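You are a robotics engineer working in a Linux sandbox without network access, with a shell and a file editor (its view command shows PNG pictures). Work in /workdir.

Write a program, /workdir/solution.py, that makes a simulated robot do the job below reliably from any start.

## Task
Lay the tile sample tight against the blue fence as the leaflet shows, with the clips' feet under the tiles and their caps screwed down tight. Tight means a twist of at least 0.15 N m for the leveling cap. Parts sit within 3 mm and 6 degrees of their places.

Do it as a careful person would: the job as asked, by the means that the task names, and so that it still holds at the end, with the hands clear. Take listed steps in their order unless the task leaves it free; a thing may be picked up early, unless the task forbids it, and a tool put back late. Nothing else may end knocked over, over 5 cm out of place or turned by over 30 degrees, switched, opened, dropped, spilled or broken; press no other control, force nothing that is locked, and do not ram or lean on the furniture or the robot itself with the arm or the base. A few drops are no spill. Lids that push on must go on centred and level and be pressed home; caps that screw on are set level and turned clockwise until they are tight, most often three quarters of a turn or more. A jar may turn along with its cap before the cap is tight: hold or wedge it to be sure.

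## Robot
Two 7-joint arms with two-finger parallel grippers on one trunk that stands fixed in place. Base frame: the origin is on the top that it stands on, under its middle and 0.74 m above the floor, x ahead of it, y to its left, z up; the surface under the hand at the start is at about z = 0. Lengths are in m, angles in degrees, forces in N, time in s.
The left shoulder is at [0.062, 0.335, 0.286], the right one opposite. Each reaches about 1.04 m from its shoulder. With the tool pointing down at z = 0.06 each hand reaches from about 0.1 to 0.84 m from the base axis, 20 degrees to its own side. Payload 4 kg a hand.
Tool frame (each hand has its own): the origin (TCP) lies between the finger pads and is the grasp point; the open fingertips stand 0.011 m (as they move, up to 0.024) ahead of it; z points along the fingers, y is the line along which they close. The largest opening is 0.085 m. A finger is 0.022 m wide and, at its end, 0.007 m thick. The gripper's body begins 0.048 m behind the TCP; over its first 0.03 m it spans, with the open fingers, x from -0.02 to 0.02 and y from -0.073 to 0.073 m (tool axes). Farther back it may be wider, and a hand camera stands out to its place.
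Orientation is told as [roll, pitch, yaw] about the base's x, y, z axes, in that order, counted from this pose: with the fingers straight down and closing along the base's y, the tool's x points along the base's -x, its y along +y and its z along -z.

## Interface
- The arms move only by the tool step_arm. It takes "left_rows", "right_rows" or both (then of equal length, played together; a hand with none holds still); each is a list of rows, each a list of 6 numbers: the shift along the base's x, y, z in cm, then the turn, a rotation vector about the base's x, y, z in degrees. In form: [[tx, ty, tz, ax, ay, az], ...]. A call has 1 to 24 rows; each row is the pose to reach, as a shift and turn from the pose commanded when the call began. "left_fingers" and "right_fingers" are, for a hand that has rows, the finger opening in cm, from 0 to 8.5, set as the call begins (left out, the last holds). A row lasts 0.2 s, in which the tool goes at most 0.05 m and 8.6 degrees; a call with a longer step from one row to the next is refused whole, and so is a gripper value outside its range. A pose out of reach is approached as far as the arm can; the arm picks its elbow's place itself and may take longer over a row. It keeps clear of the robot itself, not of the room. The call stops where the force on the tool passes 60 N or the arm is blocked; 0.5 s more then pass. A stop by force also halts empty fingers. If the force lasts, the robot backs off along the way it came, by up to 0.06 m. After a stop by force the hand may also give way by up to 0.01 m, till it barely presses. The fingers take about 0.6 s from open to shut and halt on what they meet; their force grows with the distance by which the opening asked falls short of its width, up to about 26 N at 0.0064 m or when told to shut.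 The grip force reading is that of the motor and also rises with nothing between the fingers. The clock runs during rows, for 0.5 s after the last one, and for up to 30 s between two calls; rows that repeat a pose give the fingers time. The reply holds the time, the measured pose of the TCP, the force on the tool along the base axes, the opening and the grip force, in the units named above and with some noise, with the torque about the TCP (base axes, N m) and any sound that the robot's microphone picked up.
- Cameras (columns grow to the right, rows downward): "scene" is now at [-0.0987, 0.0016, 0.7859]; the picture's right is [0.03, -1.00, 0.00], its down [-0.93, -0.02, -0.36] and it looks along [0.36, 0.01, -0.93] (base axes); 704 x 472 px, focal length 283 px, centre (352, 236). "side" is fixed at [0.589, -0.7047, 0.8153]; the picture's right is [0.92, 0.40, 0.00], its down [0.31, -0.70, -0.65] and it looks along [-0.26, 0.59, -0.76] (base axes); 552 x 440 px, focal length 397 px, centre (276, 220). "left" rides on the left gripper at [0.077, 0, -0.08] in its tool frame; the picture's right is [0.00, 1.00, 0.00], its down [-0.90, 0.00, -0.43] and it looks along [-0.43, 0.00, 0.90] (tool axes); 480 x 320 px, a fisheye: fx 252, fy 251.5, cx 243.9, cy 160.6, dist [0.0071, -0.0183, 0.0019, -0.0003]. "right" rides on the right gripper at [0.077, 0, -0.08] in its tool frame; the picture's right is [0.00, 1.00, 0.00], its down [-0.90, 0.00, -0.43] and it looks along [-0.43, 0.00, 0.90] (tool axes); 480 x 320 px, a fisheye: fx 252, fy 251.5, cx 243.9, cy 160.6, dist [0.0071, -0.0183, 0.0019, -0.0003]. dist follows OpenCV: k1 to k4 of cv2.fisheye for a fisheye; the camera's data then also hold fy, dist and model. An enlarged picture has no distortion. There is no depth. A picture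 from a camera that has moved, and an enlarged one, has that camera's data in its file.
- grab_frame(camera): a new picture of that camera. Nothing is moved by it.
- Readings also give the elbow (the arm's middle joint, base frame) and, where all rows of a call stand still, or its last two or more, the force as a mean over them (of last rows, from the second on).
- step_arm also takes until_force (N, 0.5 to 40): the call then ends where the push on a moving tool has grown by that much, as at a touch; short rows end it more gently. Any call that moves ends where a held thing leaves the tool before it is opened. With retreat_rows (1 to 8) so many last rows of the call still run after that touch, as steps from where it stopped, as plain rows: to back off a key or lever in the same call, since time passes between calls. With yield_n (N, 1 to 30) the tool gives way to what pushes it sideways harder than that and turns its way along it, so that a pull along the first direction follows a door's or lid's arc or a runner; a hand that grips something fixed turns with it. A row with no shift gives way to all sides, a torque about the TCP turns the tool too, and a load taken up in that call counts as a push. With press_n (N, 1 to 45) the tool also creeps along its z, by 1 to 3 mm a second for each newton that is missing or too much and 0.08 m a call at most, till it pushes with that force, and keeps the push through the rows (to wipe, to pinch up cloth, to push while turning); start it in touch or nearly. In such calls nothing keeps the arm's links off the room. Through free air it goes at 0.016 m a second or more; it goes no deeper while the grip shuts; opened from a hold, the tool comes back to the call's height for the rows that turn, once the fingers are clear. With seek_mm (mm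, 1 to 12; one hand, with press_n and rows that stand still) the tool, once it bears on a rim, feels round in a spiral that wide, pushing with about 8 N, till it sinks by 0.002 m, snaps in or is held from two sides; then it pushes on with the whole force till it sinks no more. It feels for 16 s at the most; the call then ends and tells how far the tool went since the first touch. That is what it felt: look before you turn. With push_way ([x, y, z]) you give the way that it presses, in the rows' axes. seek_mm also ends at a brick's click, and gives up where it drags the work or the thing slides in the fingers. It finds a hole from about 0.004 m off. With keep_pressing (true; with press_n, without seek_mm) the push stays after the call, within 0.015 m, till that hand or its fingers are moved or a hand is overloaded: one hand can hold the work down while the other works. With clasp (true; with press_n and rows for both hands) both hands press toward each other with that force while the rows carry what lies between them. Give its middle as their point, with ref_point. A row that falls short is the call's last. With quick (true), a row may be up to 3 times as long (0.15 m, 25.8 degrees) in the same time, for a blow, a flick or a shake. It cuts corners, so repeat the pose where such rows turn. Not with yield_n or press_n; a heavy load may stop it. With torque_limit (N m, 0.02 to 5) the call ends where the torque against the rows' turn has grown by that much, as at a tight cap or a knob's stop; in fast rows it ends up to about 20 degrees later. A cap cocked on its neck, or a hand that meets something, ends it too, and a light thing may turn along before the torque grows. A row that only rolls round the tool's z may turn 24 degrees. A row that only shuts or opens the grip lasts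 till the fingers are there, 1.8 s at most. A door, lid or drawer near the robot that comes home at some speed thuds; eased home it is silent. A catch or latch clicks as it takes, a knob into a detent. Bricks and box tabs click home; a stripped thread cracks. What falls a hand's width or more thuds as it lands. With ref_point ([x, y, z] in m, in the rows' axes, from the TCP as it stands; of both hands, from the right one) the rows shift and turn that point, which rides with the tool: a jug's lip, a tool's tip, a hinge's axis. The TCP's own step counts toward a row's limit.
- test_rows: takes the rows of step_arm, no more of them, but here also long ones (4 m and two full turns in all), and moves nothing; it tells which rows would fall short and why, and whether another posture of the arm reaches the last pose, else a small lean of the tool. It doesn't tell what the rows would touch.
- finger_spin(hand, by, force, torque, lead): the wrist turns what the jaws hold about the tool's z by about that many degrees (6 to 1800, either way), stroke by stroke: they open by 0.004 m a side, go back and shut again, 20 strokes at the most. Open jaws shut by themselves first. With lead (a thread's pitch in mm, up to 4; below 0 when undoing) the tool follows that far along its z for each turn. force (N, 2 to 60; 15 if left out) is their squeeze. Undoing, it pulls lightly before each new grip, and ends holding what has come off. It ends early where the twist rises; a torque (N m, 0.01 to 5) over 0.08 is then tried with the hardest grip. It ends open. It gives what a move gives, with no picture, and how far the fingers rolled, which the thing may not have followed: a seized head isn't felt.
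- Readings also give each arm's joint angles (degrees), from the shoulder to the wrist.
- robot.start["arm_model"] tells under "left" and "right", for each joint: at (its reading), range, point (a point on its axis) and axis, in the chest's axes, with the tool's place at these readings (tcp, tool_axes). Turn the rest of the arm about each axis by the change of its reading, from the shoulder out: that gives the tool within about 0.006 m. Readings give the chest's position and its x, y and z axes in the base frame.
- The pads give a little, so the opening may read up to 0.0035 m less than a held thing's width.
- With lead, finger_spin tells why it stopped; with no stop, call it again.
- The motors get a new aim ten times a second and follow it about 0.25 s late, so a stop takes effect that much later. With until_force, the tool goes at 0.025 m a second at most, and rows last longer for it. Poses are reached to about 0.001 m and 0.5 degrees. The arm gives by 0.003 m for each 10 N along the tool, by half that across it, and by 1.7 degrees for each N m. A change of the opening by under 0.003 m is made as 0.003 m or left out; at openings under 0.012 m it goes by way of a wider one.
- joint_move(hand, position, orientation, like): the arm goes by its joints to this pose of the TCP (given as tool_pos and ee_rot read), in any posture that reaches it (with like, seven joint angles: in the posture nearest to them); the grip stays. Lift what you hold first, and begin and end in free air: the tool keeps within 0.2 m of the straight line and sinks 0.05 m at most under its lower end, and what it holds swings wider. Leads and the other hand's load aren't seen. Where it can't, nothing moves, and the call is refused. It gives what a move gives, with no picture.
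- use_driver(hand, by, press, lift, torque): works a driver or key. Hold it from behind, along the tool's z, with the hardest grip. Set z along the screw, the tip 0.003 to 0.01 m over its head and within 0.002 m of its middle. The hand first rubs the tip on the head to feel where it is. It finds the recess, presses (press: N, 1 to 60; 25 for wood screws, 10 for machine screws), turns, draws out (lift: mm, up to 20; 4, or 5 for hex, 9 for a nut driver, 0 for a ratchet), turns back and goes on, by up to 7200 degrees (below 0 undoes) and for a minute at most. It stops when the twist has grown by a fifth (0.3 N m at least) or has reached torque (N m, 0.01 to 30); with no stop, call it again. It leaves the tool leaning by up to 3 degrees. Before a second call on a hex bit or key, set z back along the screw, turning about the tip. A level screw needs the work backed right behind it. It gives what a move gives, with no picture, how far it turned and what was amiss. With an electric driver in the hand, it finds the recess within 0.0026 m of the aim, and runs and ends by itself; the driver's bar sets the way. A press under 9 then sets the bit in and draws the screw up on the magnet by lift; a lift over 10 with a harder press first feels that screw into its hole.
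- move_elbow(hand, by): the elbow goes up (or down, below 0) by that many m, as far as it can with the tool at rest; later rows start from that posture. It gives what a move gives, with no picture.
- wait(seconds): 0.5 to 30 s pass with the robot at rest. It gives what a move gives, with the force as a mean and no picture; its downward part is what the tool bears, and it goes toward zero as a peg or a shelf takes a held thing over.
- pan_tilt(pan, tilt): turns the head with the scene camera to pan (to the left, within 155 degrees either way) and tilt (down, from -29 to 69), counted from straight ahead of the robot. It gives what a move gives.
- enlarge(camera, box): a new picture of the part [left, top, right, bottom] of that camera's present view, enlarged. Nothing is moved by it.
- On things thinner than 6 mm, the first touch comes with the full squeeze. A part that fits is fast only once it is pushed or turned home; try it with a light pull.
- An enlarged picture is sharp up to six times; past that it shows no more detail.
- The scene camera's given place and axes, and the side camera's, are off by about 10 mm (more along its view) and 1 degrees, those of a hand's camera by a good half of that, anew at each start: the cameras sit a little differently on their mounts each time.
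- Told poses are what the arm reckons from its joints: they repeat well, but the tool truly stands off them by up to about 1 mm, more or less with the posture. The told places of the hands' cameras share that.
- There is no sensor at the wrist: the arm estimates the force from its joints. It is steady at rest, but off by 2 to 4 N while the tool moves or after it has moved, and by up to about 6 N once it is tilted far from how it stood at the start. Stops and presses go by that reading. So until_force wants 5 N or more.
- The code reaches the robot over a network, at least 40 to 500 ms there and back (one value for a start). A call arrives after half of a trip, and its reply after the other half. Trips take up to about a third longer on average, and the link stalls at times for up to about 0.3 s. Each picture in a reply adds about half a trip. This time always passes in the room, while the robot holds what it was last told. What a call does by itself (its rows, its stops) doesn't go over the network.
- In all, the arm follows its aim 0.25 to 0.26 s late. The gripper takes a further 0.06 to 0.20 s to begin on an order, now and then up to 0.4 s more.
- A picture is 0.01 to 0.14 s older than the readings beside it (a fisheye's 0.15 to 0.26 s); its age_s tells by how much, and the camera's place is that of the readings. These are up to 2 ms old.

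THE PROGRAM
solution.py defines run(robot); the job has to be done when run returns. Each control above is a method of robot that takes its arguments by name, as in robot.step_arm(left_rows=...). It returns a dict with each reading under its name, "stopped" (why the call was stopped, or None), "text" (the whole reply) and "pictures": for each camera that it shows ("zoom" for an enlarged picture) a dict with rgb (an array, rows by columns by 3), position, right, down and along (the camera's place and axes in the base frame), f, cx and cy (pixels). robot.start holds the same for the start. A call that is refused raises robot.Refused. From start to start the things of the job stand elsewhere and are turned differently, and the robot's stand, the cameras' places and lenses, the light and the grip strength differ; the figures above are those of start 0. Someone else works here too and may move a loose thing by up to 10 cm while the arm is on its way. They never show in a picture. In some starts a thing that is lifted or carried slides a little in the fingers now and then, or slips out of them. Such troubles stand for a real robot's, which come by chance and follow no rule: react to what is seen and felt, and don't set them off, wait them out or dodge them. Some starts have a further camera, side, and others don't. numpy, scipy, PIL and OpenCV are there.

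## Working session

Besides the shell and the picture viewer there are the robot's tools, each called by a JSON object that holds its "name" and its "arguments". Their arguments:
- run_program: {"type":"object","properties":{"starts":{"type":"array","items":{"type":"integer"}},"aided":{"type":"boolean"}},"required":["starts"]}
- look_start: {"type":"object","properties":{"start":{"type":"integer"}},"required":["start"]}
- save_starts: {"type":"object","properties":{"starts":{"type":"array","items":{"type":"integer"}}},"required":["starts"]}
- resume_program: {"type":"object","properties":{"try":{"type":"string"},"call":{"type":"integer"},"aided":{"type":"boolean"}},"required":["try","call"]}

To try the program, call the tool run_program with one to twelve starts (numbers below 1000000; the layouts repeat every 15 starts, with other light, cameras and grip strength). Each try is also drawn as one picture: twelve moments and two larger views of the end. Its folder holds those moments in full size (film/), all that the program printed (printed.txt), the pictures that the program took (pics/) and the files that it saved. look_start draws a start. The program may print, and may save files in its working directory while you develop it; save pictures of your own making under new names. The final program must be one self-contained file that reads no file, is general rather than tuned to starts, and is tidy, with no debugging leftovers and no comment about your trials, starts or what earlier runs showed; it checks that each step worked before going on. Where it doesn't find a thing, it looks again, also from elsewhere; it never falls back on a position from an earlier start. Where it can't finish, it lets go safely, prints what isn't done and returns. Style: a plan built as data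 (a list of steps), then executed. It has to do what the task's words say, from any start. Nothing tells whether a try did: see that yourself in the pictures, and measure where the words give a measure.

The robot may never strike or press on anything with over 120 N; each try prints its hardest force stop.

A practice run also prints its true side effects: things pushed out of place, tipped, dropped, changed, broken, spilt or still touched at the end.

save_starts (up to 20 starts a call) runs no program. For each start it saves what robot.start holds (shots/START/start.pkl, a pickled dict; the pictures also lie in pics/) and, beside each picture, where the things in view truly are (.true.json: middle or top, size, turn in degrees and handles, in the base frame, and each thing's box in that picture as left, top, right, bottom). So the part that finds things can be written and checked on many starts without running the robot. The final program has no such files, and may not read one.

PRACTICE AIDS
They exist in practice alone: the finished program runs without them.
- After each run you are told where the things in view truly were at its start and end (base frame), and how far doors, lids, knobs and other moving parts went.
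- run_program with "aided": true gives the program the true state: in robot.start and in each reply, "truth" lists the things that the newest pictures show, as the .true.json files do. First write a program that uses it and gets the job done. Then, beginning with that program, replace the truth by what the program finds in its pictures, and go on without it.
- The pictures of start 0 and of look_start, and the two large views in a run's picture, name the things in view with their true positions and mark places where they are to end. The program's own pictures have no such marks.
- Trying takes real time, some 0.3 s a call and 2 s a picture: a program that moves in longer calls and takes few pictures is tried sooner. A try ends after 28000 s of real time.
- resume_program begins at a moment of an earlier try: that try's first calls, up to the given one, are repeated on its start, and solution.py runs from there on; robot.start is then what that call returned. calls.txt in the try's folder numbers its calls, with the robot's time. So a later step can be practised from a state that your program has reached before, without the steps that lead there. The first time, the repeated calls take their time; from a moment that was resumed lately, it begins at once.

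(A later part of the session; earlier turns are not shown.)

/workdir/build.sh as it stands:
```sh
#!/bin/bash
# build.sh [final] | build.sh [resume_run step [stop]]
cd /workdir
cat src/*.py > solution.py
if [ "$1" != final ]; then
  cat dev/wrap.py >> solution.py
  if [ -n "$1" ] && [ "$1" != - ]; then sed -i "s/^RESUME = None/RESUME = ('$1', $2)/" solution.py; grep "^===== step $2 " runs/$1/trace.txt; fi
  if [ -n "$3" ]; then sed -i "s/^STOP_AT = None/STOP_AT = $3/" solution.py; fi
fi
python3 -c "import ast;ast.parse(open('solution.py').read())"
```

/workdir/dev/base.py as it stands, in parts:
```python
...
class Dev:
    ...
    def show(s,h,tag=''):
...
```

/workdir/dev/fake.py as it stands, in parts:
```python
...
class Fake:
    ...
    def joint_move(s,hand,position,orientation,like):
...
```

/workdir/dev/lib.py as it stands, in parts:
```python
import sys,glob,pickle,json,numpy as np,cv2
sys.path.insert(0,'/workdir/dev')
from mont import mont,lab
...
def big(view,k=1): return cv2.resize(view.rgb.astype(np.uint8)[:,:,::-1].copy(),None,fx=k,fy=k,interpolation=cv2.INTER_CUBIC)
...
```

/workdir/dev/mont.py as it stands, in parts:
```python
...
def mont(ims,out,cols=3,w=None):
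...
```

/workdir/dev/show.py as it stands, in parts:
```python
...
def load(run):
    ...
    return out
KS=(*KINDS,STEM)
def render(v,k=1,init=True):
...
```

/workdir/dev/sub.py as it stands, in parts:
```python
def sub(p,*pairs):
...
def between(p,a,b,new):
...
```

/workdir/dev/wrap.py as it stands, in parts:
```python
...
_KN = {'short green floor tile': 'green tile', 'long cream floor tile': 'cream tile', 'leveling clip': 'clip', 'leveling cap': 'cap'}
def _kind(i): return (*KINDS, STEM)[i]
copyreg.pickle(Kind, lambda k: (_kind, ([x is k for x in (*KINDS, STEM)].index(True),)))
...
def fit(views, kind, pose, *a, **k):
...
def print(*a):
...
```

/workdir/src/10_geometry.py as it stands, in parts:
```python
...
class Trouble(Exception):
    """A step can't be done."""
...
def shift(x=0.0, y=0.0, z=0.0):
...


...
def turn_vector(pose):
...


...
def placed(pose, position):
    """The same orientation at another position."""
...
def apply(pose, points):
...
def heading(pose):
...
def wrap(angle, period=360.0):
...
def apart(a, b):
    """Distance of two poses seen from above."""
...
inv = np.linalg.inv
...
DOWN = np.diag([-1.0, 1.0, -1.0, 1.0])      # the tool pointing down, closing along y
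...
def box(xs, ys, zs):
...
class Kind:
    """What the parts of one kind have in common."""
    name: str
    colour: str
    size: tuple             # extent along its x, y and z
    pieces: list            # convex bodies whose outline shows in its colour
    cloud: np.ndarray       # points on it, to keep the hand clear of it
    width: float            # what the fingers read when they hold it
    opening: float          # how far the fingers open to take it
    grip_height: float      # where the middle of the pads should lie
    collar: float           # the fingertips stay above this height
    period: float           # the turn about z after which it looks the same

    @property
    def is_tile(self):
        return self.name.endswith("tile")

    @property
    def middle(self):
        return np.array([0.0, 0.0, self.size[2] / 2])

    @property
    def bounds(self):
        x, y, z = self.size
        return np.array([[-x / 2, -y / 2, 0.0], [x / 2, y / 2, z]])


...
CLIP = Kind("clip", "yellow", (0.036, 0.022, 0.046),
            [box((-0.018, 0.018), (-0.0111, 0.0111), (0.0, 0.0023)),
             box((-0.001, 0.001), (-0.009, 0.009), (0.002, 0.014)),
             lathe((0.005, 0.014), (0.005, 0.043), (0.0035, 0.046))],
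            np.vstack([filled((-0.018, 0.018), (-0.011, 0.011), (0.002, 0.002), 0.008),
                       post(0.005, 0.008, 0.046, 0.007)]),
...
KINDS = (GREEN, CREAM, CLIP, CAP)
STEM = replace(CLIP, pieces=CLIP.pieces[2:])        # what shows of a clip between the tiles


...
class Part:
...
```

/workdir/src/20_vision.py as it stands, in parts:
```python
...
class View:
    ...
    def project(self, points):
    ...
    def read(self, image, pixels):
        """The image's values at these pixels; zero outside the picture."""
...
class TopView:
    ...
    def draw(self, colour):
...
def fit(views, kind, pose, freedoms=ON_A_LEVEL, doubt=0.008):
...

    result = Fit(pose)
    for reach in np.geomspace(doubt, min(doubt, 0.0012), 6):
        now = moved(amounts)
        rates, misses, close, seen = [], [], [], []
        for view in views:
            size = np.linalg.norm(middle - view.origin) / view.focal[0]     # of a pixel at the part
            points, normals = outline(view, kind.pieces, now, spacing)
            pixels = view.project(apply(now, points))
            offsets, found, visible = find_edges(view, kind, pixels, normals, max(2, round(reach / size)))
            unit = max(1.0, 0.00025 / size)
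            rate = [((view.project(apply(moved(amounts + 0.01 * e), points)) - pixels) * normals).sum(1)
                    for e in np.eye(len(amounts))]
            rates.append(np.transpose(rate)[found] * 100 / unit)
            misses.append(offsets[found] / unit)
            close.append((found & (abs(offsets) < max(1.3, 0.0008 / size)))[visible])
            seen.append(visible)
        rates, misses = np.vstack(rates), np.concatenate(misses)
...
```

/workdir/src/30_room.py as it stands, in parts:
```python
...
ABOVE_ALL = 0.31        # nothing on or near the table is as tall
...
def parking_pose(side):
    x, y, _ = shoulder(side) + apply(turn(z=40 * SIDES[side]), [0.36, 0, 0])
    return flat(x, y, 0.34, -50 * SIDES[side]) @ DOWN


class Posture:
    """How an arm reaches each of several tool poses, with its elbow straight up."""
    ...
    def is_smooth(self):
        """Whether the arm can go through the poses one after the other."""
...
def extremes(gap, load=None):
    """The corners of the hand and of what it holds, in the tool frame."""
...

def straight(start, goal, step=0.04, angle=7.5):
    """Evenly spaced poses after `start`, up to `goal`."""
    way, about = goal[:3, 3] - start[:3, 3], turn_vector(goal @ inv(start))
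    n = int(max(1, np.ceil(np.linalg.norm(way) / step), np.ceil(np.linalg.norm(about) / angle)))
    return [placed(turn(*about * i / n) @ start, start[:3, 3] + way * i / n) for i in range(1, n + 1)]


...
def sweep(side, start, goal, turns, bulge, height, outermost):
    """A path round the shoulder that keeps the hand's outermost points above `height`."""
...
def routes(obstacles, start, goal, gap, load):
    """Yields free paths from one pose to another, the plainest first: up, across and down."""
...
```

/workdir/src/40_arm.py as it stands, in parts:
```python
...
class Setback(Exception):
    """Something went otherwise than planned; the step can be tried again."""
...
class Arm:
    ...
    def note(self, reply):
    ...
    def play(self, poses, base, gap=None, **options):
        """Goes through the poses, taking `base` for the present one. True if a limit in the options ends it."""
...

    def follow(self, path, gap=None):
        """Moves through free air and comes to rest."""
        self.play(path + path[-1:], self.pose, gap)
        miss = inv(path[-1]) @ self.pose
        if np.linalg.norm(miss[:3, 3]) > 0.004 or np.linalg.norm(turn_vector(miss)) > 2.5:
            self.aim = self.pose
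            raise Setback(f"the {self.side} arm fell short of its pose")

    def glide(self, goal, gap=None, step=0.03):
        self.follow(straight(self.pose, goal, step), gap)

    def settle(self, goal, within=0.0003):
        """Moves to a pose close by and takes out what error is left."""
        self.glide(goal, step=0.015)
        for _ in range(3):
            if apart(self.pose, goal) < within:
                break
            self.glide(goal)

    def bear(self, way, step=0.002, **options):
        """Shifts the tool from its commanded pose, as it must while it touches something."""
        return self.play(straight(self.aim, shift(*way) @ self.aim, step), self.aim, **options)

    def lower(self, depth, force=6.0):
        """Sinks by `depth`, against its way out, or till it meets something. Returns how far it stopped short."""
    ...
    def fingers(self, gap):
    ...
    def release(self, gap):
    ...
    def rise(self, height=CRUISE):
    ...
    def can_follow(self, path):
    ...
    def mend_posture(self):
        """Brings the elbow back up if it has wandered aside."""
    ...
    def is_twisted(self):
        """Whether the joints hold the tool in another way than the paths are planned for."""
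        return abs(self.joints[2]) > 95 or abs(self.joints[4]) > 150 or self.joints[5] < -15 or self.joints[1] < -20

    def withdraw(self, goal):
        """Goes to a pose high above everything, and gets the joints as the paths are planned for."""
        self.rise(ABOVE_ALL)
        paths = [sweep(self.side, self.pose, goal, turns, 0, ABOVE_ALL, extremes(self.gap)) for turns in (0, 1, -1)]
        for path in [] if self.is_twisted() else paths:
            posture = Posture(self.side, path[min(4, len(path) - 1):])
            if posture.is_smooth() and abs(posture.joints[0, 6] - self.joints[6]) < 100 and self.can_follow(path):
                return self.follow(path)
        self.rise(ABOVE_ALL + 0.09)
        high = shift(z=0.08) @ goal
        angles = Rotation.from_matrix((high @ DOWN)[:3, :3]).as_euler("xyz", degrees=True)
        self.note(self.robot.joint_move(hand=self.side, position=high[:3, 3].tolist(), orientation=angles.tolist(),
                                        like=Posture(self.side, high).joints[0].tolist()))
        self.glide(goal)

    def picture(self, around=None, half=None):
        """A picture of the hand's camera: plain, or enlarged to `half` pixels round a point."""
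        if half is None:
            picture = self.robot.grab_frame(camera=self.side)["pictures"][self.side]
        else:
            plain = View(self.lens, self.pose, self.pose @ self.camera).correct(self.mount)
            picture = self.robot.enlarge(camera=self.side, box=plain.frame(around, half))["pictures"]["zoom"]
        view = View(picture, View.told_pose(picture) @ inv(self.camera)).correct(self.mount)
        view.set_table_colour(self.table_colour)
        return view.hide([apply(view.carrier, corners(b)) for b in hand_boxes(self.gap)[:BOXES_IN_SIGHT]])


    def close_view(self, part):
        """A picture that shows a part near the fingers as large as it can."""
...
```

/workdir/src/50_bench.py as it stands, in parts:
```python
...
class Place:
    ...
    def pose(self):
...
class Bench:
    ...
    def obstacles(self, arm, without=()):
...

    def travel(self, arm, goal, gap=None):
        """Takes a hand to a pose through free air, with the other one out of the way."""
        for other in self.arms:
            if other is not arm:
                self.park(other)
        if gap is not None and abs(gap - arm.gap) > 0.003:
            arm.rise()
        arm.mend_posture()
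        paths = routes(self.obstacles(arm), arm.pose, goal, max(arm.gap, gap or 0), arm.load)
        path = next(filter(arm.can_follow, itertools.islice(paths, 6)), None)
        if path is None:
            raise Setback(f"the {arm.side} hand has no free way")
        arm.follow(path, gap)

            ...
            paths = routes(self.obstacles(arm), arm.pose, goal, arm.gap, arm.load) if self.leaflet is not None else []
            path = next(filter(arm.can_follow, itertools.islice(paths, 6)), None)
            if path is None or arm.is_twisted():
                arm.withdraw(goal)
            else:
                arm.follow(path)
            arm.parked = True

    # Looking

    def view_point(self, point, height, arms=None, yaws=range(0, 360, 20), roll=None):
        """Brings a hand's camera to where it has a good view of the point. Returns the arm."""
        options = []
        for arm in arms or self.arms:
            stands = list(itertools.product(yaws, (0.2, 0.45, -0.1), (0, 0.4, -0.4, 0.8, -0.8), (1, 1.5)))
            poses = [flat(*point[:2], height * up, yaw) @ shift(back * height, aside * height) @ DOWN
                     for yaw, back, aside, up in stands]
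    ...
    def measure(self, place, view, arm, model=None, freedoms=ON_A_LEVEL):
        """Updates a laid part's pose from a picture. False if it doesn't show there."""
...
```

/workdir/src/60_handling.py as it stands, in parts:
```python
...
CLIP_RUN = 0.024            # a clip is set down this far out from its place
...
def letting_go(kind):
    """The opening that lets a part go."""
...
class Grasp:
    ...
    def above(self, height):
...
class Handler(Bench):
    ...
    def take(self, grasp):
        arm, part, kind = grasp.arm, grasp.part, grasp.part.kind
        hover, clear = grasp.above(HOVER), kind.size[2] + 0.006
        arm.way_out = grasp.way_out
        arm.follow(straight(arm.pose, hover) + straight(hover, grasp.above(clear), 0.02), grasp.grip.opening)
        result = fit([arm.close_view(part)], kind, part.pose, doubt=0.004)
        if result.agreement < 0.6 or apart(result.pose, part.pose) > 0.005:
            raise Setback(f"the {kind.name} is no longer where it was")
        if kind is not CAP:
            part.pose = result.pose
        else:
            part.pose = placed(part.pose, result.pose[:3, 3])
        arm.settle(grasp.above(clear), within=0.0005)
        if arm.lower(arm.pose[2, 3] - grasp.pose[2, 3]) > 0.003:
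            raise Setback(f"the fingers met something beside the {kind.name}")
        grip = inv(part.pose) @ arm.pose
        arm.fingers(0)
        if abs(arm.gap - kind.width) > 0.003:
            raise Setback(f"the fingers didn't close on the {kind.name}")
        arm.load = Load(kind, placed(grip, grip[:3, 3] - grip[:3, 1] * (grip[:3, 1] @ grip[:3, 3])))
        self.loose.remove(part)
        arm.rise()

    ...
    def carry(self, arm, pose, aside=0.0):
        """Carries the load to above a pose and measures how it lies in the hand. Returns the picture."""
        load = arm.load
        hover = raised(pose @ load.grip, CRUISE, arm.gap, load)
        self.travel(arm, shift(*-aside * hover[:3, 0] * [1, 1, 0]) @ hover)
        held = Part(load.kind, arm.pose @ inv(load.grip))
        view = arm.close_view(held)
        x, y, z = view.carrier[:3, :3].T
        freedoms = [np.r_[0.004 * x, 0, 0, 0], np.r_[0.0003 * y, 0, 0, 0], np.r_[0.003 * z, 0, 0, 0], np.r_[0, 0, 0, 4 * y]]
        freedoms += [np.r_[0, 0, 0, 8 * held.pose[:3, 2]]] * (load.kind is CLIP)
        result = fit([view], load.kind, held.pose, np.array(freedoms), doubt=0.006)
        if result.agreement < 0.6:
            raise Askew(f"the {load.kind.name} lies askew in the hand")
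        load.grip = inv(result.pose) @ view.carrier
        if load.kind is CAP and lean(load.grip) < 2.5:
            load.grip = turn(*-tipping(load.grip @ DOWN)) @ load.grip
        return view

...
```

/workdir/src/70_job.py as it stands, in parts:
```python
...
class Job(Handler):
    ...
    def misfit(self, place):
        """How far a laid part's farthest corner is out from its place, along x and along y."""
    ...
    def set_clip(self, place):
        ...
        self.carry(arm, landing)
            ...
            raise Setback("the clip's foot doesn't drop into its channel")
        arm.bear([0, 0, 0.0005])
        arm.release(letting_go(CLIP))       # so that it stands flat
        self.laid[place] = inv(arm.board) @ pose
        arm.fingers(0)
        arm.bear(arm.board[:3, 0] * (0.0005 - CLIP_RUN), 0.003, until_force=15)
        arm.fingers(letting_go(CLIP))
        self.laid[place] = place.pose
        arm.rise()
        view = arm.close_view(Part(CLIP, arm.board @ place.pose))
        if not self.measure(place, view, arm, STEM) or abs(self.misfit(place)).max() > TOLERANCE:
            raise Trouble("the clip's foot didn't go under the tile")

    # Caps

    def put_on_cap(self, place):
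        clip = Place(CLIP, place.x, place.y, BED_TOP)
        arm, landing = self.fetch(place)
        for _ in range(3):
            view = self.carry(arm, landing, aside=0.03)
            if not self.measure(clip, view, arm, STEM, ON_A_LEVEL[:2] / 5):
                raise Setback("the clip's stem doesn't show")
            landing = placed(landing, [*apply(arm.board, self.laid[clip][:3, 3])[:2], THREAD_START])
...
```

View /workdir/v/a.png

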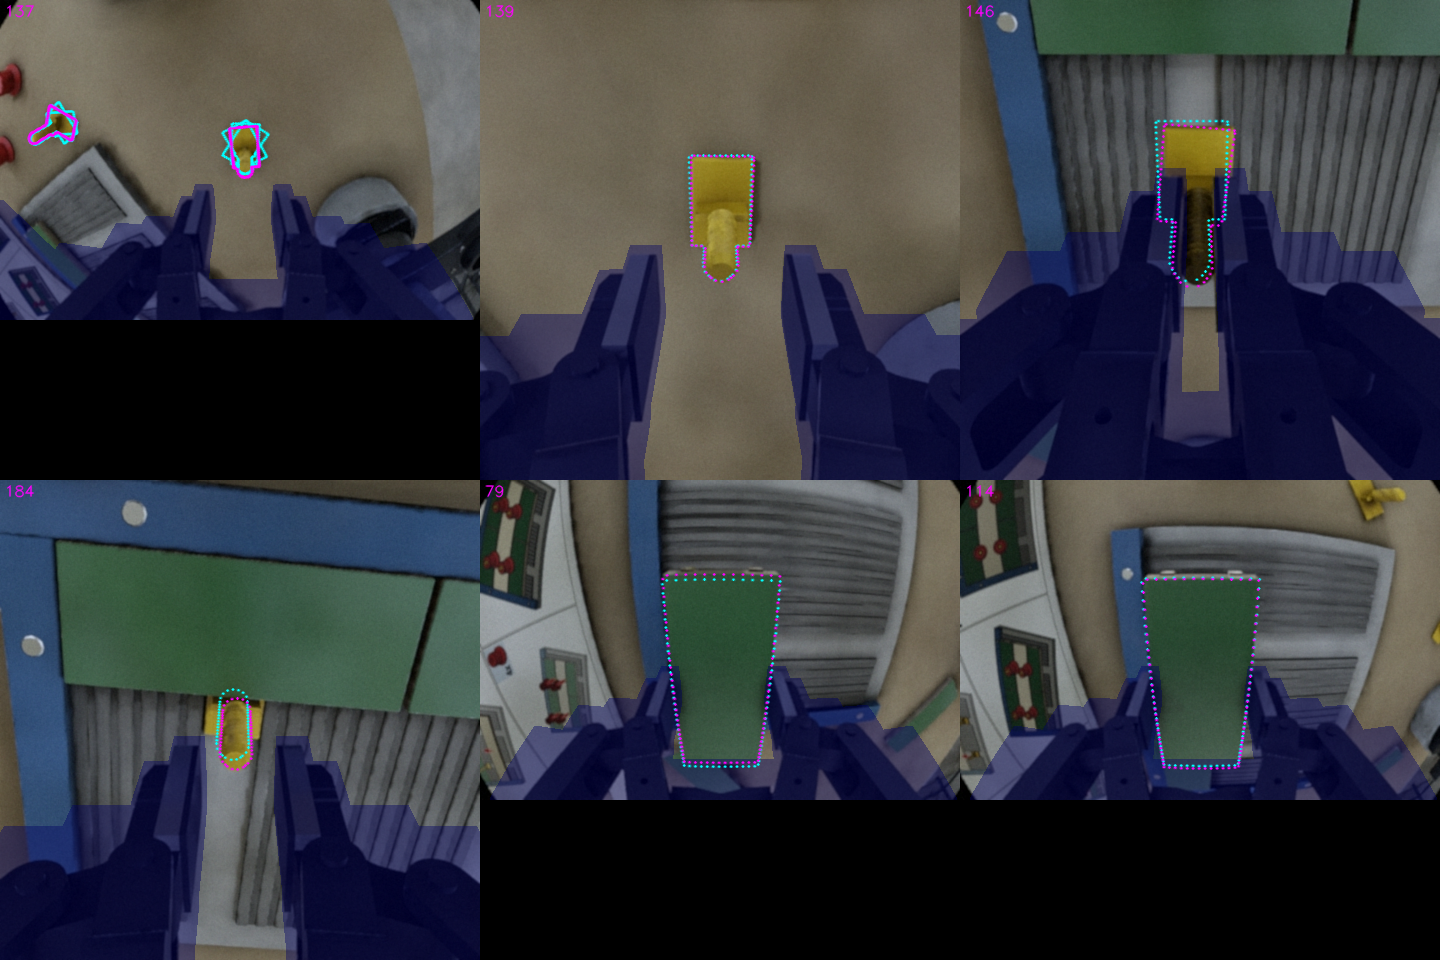

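```bash
cd /workdir
python3 - <<'EOF'
import sys; sys.path.insert(0,'/workdir/dev')
from sub import *
sub('src/10_geometry.py',('''    period: float           # the turn about z after which it looks the same
''','''    period: float           # the turn about z after which it looks the same
    veiled: tuple = ()      # (low corner, high corner) of a region that other things hide
'''),('''STEM = replace(CLIP, pieces=CLIP.pieces[2:])        # what shows of a clip between the tiles
''','''
# What shows of a clip between two tiles, and of one with a tile on one side only.
STEM = replace(CLIP, pieces=CLIP.pieces[2:], veiled=((-1, -1, -1), (1, 1, 0.016)))
HALF_CLIP = replace(CLIP, pieces=[box((0.0, 0.018), (-0.0111, 0.0111), (0.0, 0.0023)), CLIP.pieces[2]],
                    veiled=((-1, -1, -1), (0.009, 1, 0.016)))
'''))
sub('src/20_vision.py',('''            pixels = view.project(apply(now, points))
''','''            if kind.veiled:
                shown = ((points < kind.veiled[0]) | (points > kind.veiled[1])).any(1)
                points, normals = points[shown], normals[shown]
            pixels = view.project(apply(now, points))
'''))
sub('src/30_room.py',("[0.36, 0, 0])","[0.44, 0, 0])"))
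between('src/40_arm.py','    def follow(self','    def bear(','''    def follow(self, path, gap=None):
        """Moves through free air and comes to rest."""
        # The joints stick a little, so only half of a small gap between aim and pose is to be trusted.
        near = np.linalg.norm((self.aim - self.pose)[:3, 3]) < 0.0015
        halfway = straight(self.pose, self.aim, angle=180, least=2)[0]
        self.play(path + path[-1:], halfway if near else self.pose, gap)
        miss = inv(path[-1]) @ self.pose
        if np.linalg.norm(miss[:3, 3]) > 0.004 or np.linalg.norm(turn_vector(miss)) > 2.5:
            self.aim = self.pose
            raise Setback(f"the {self.side} arm fell short of its pose")

    def glide(self, goal, gap=None, step=0.03):
        self.follow(straight(self.pose, goal, step), gap)

    def settle(self, goal):
        """Moves to a pose close by, and once more if it misses it by much."""
        self.glide(goal, step=0.015)
        if apart(self.pose, goal) > 0.0008:
            self.glide(goal)

''')
sub('src/30_room.py',('def straight(start, goal, step=0.04, angle=7.5):','def straight(start, goal, step=0.04, angle=7.5, least=1):'),('n = int(max(1, np.ceil(np.linalg.norm(way)','n = int(max(least, np.ceil(np.linalg.norm(way)'))
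between('src/40_arm.py','    def withdraw(self','    def picture(','''    def withdraw(self, goal):
        """Goes to a pose high above everything, and gets the joints as the paths are planned for."""
        self.rise(ABOVE_ALL)
        paths = [sweep(self.side, self.pose, goal, turns, 0, ABOVE_ALL, extremes(self.gap)) for turns in (0, 1, -1)]
        for path in [] if self.is_twisted() else paths:
            posture = Posture(self.side, path[min(4, len(path) - 1):])
            if posture.is_smooth() and abs(posture.joints[0, 6] - self.joints[6]) < 100 and self.can_follow(path):
                return self.follow(path)
        self.rise(ABOVE_ALL + 0.09)
        high = shift(z=0.08) @ goal
        angles = Rotation.from_matrix((high @ DOWN)[:3, :3]).as_euler("xyz", degrees=True)
        self.note(self.robot.joint_move(hand=self.side, position=high[:3, 3].tolist(), orientation=angles.tolist(),
                                        like=Posture(self.side, high).joints[0].tolist()))
        self.aim = self.pose
        self.glide(goal)

''')
sub('src/40_arm.py',("or self.joints[1] < -20","or self.joints[1] < -8"))
between('src/50_bench.py','    def travel(self','    # Looking','''    def route(self, arm, goal, gap):
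        """A free path that the arm can follow, or None."""
        arm.mend_posture()
        paths = routes(self.obstacles(arm), arm.pose, goal, gap, arm.load)
        return next(filter(arm.can_follow, itertools.islice(paths, 6)), None)

    def travel(self, arm, goal, gap=None):
        """Takes a hand to a pose through free air, with the other one out of the way."""
        for other in self.arms:
            if other is not arm:
                self.park(other)
        if gap is not None and abs(gap - arm.gap) > 0.003:
            arm.rise()
        path = self.route(arm, goal, max(arm.gap, gap or 0))
        if path is None and not arm.parked:
            self.park(arm)
            path = self.route(arm, goal, max(arm.gap, gap or 0))
        if path is None:
            raise Setback(f"the {arm.side} hand has no free way")
        arm.follow(path, gap)

    def park(self, arm):
        """Takes a hand out of the way of the other one and of the head's view."""
        if not arm.parked:
            goal = parking_pose(arm.side)
            path = self.route(arm, goal, arm.gap) if self.leaflet is not None else None
            if path:
                arm.follow(path)
            else:
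                arm.withdraw(goal)
            if arm.is_twisted():
                arm.withdraw(goal)
            arm.parked = True

''')
sub('src/60_handling.py',("arm.settle(grasp.above(clear), within=0.0005)","if apart(arm.pose, grasp.above(clear)) > 0.001:\n            arm.settle(grasp.above(clear))"))
between('src/60_handling.py','''        x, y, z = view.carrier[:3, :3].T''','''        if result.agreement < 0.6:
            raise Askew''','''        x, y, z = view.carrier[:3, :3].T

        def fitted(slide, pitch, spin):
            freedoms = [np.r_[slide * x, 0, 0, 0], np.r_[0.0015 * y, 0, 0, 0], np.r_[slide * z / 2, 0, 0, 0],
                        np.r_[0, 0, 0, pitch * y], np.r_[0, 0, 0, spin * held.pose[:3, 2] * (load.kind is CLIP)]]
            return fit([view], load.kind, held.pose, np.array(freedoms), doubt=0.003 + slide)

        firm, slid = fitted(0.0006, 0.3, 2.0), fitted(0.006, 8.0, 8.0)
        result = slid if slid.agreement > firm.agreement + 0.15 else firm
''')
between('src/70_job.py','''        arm.bear([0, 0, 0.0005])
        arm.release(letting_go(CLIP))''','''    # Caps''','''        arm.bear([0, 0, 0.0005])
        grip = inv(pose) @ arm.aim
        arm.release(letting_go(CLIP))       # so that it stands flat
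        self.laid[place] = shift(CLIP_RUN) @ place.pose
        for _ in range(3):
            arm.fingers(0)
            arm.bear(arm.board[:3, 0] * (0.0004 - self.misfit(place)[0]), 0.003, until_force=15)
            arm.fingers(letting_go(CLIP))
            arm.rise()
            self.laid[place] = place.pose
            view = arm.close_view(Part(CLIP, arm.board @ place.pose))
            if not self.measure(place, view, arm, HALF_CLIP, np.diag([0.008, 0.002, 0, 0, 0, 2])):
                raise Trouble("the clip doesn't stand in its channel")
            if self.misfit(place)[0] < 0.002:
                return
            tool = placed(pose, apply(arm.board, self.laid[place][:3, 3])) @ grip
            arm.settle(shift(z=0.032) @ tool)
            arm.lower(0.032)
        raise Trouble("the clip's foot doesn't go under the tile")

''')
s=open('/workdir/dev/wrap.py').read().replace("(*KINDS, STEM)","(*KINDS, STEM, HALF_CLIP)"); open('/workdir/dev/wrap.py','w').write(s)
s=open('/workdir/dev/show.py').read().replace("(*KINDS,STEM)","(*KINDS, STEM, HALF_CLIP)"); open('/workdir/dev/show.py','w').write(s)
EOF
cat > dev/t.py <<'EOF'
from show import *
V=load(18)
v=V[146]; f=v.fits[0]; pose=f[2]; x,y,z=v.carrier[:3,:3].T
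for slide,pitch,spin in ((.0006,.3,2),(.006,8,8)):
    fr=np.array([np.r_[slide * x, 0, 0, 0], np.r_[0.0015 * y, 0, 0, 0], np.r_[slide * z / 2, 0, 0, 0],np.r_[0, 0, 0, pitch * y], np.r_[0, 0, 0, spin * pose[:3, 2]]])
    r=fit([v],CLIP,pose,fr,.003+slide); print(r.agreement,r.in_sight,((r.pose-pose)[:3,3]*1000).round(1),turn_vector(r.pose@inv(pose)).round(1))
im=big(v,2); draw(im,v,CLIP,r.pose,k=2)
v=V[184]; pose=v.fits[0][2]; r=fit([v],HALF_CLIP,pose,np.diag([0.008, 0.002, 0, 0, 0, 2]),.005); print(r.agreement,r.in_sight,r.pose[:3,3].round(4),heading(r.pose))
im2=big(v,2); draw(im2,v,HALF_CLIP,r.pose,k=2)
mont([im[150:650,250:750],im2[250:750,250:750]],'v/a.png',2)
EOF
python3 dev/t.py
```

```text
0.5909090909090909 0.4036697247706422 [-0.5 -2.   0. ] [ 0.   0.  -0.3]
1.0 0.39622641509433965 [-2.5 -2.1 -0.9] [-0.   1.6 -0.2]
0.8913043478260869 1.0 [0.3333 0.0099 0.012 ] -179.71175489688835
```

View /workdir/v/a.png

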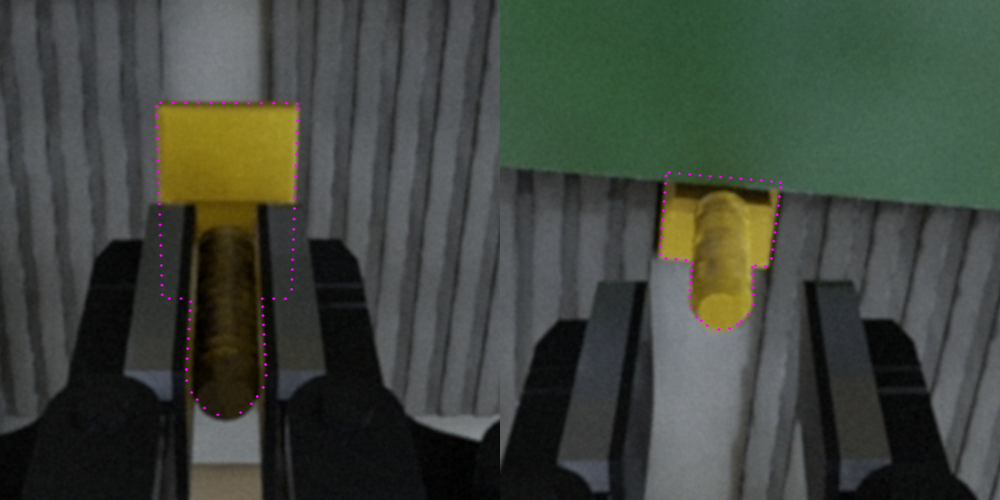

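```bash
cd /workdir && ls && wc -l src/*.py && cat build.sh
```

```text
build.sh
dev
pics
runs
shots
solution.py
src
start0
v
  228 src/10_geometry.py
  446 src/20_vision.py
  257 src/30_room.py
  166 src/40_arm.py
  212 src/50_bench.py
  312 src/60_handling.py
  256 src/70_job.py
   23 src/80_run.py
 1900 total
#!/bin/bash
# build.sh [final] | build.sh [resume_run step [stop]]
cd /workdir
cat src/*.py > solution.py
if [ "$1" != final ]; then
  cat dev/wrap.py >> solution.py
  if [ -n "$1" ] && [ "$1" != - ]; then sed -i "s/^RESUME = None/RESUME = ('$1', $2)/" solution.py; grep "^===== step $2 " runs/$1/trace.txt; fi
  if [ -n "$3" ]; then sed -i "s/^STOP_AT = None/STOP_AT = $3/" solution.py; fi
fi
python3 -c "import ast;ast.parse(open('solution.py').read())"
```

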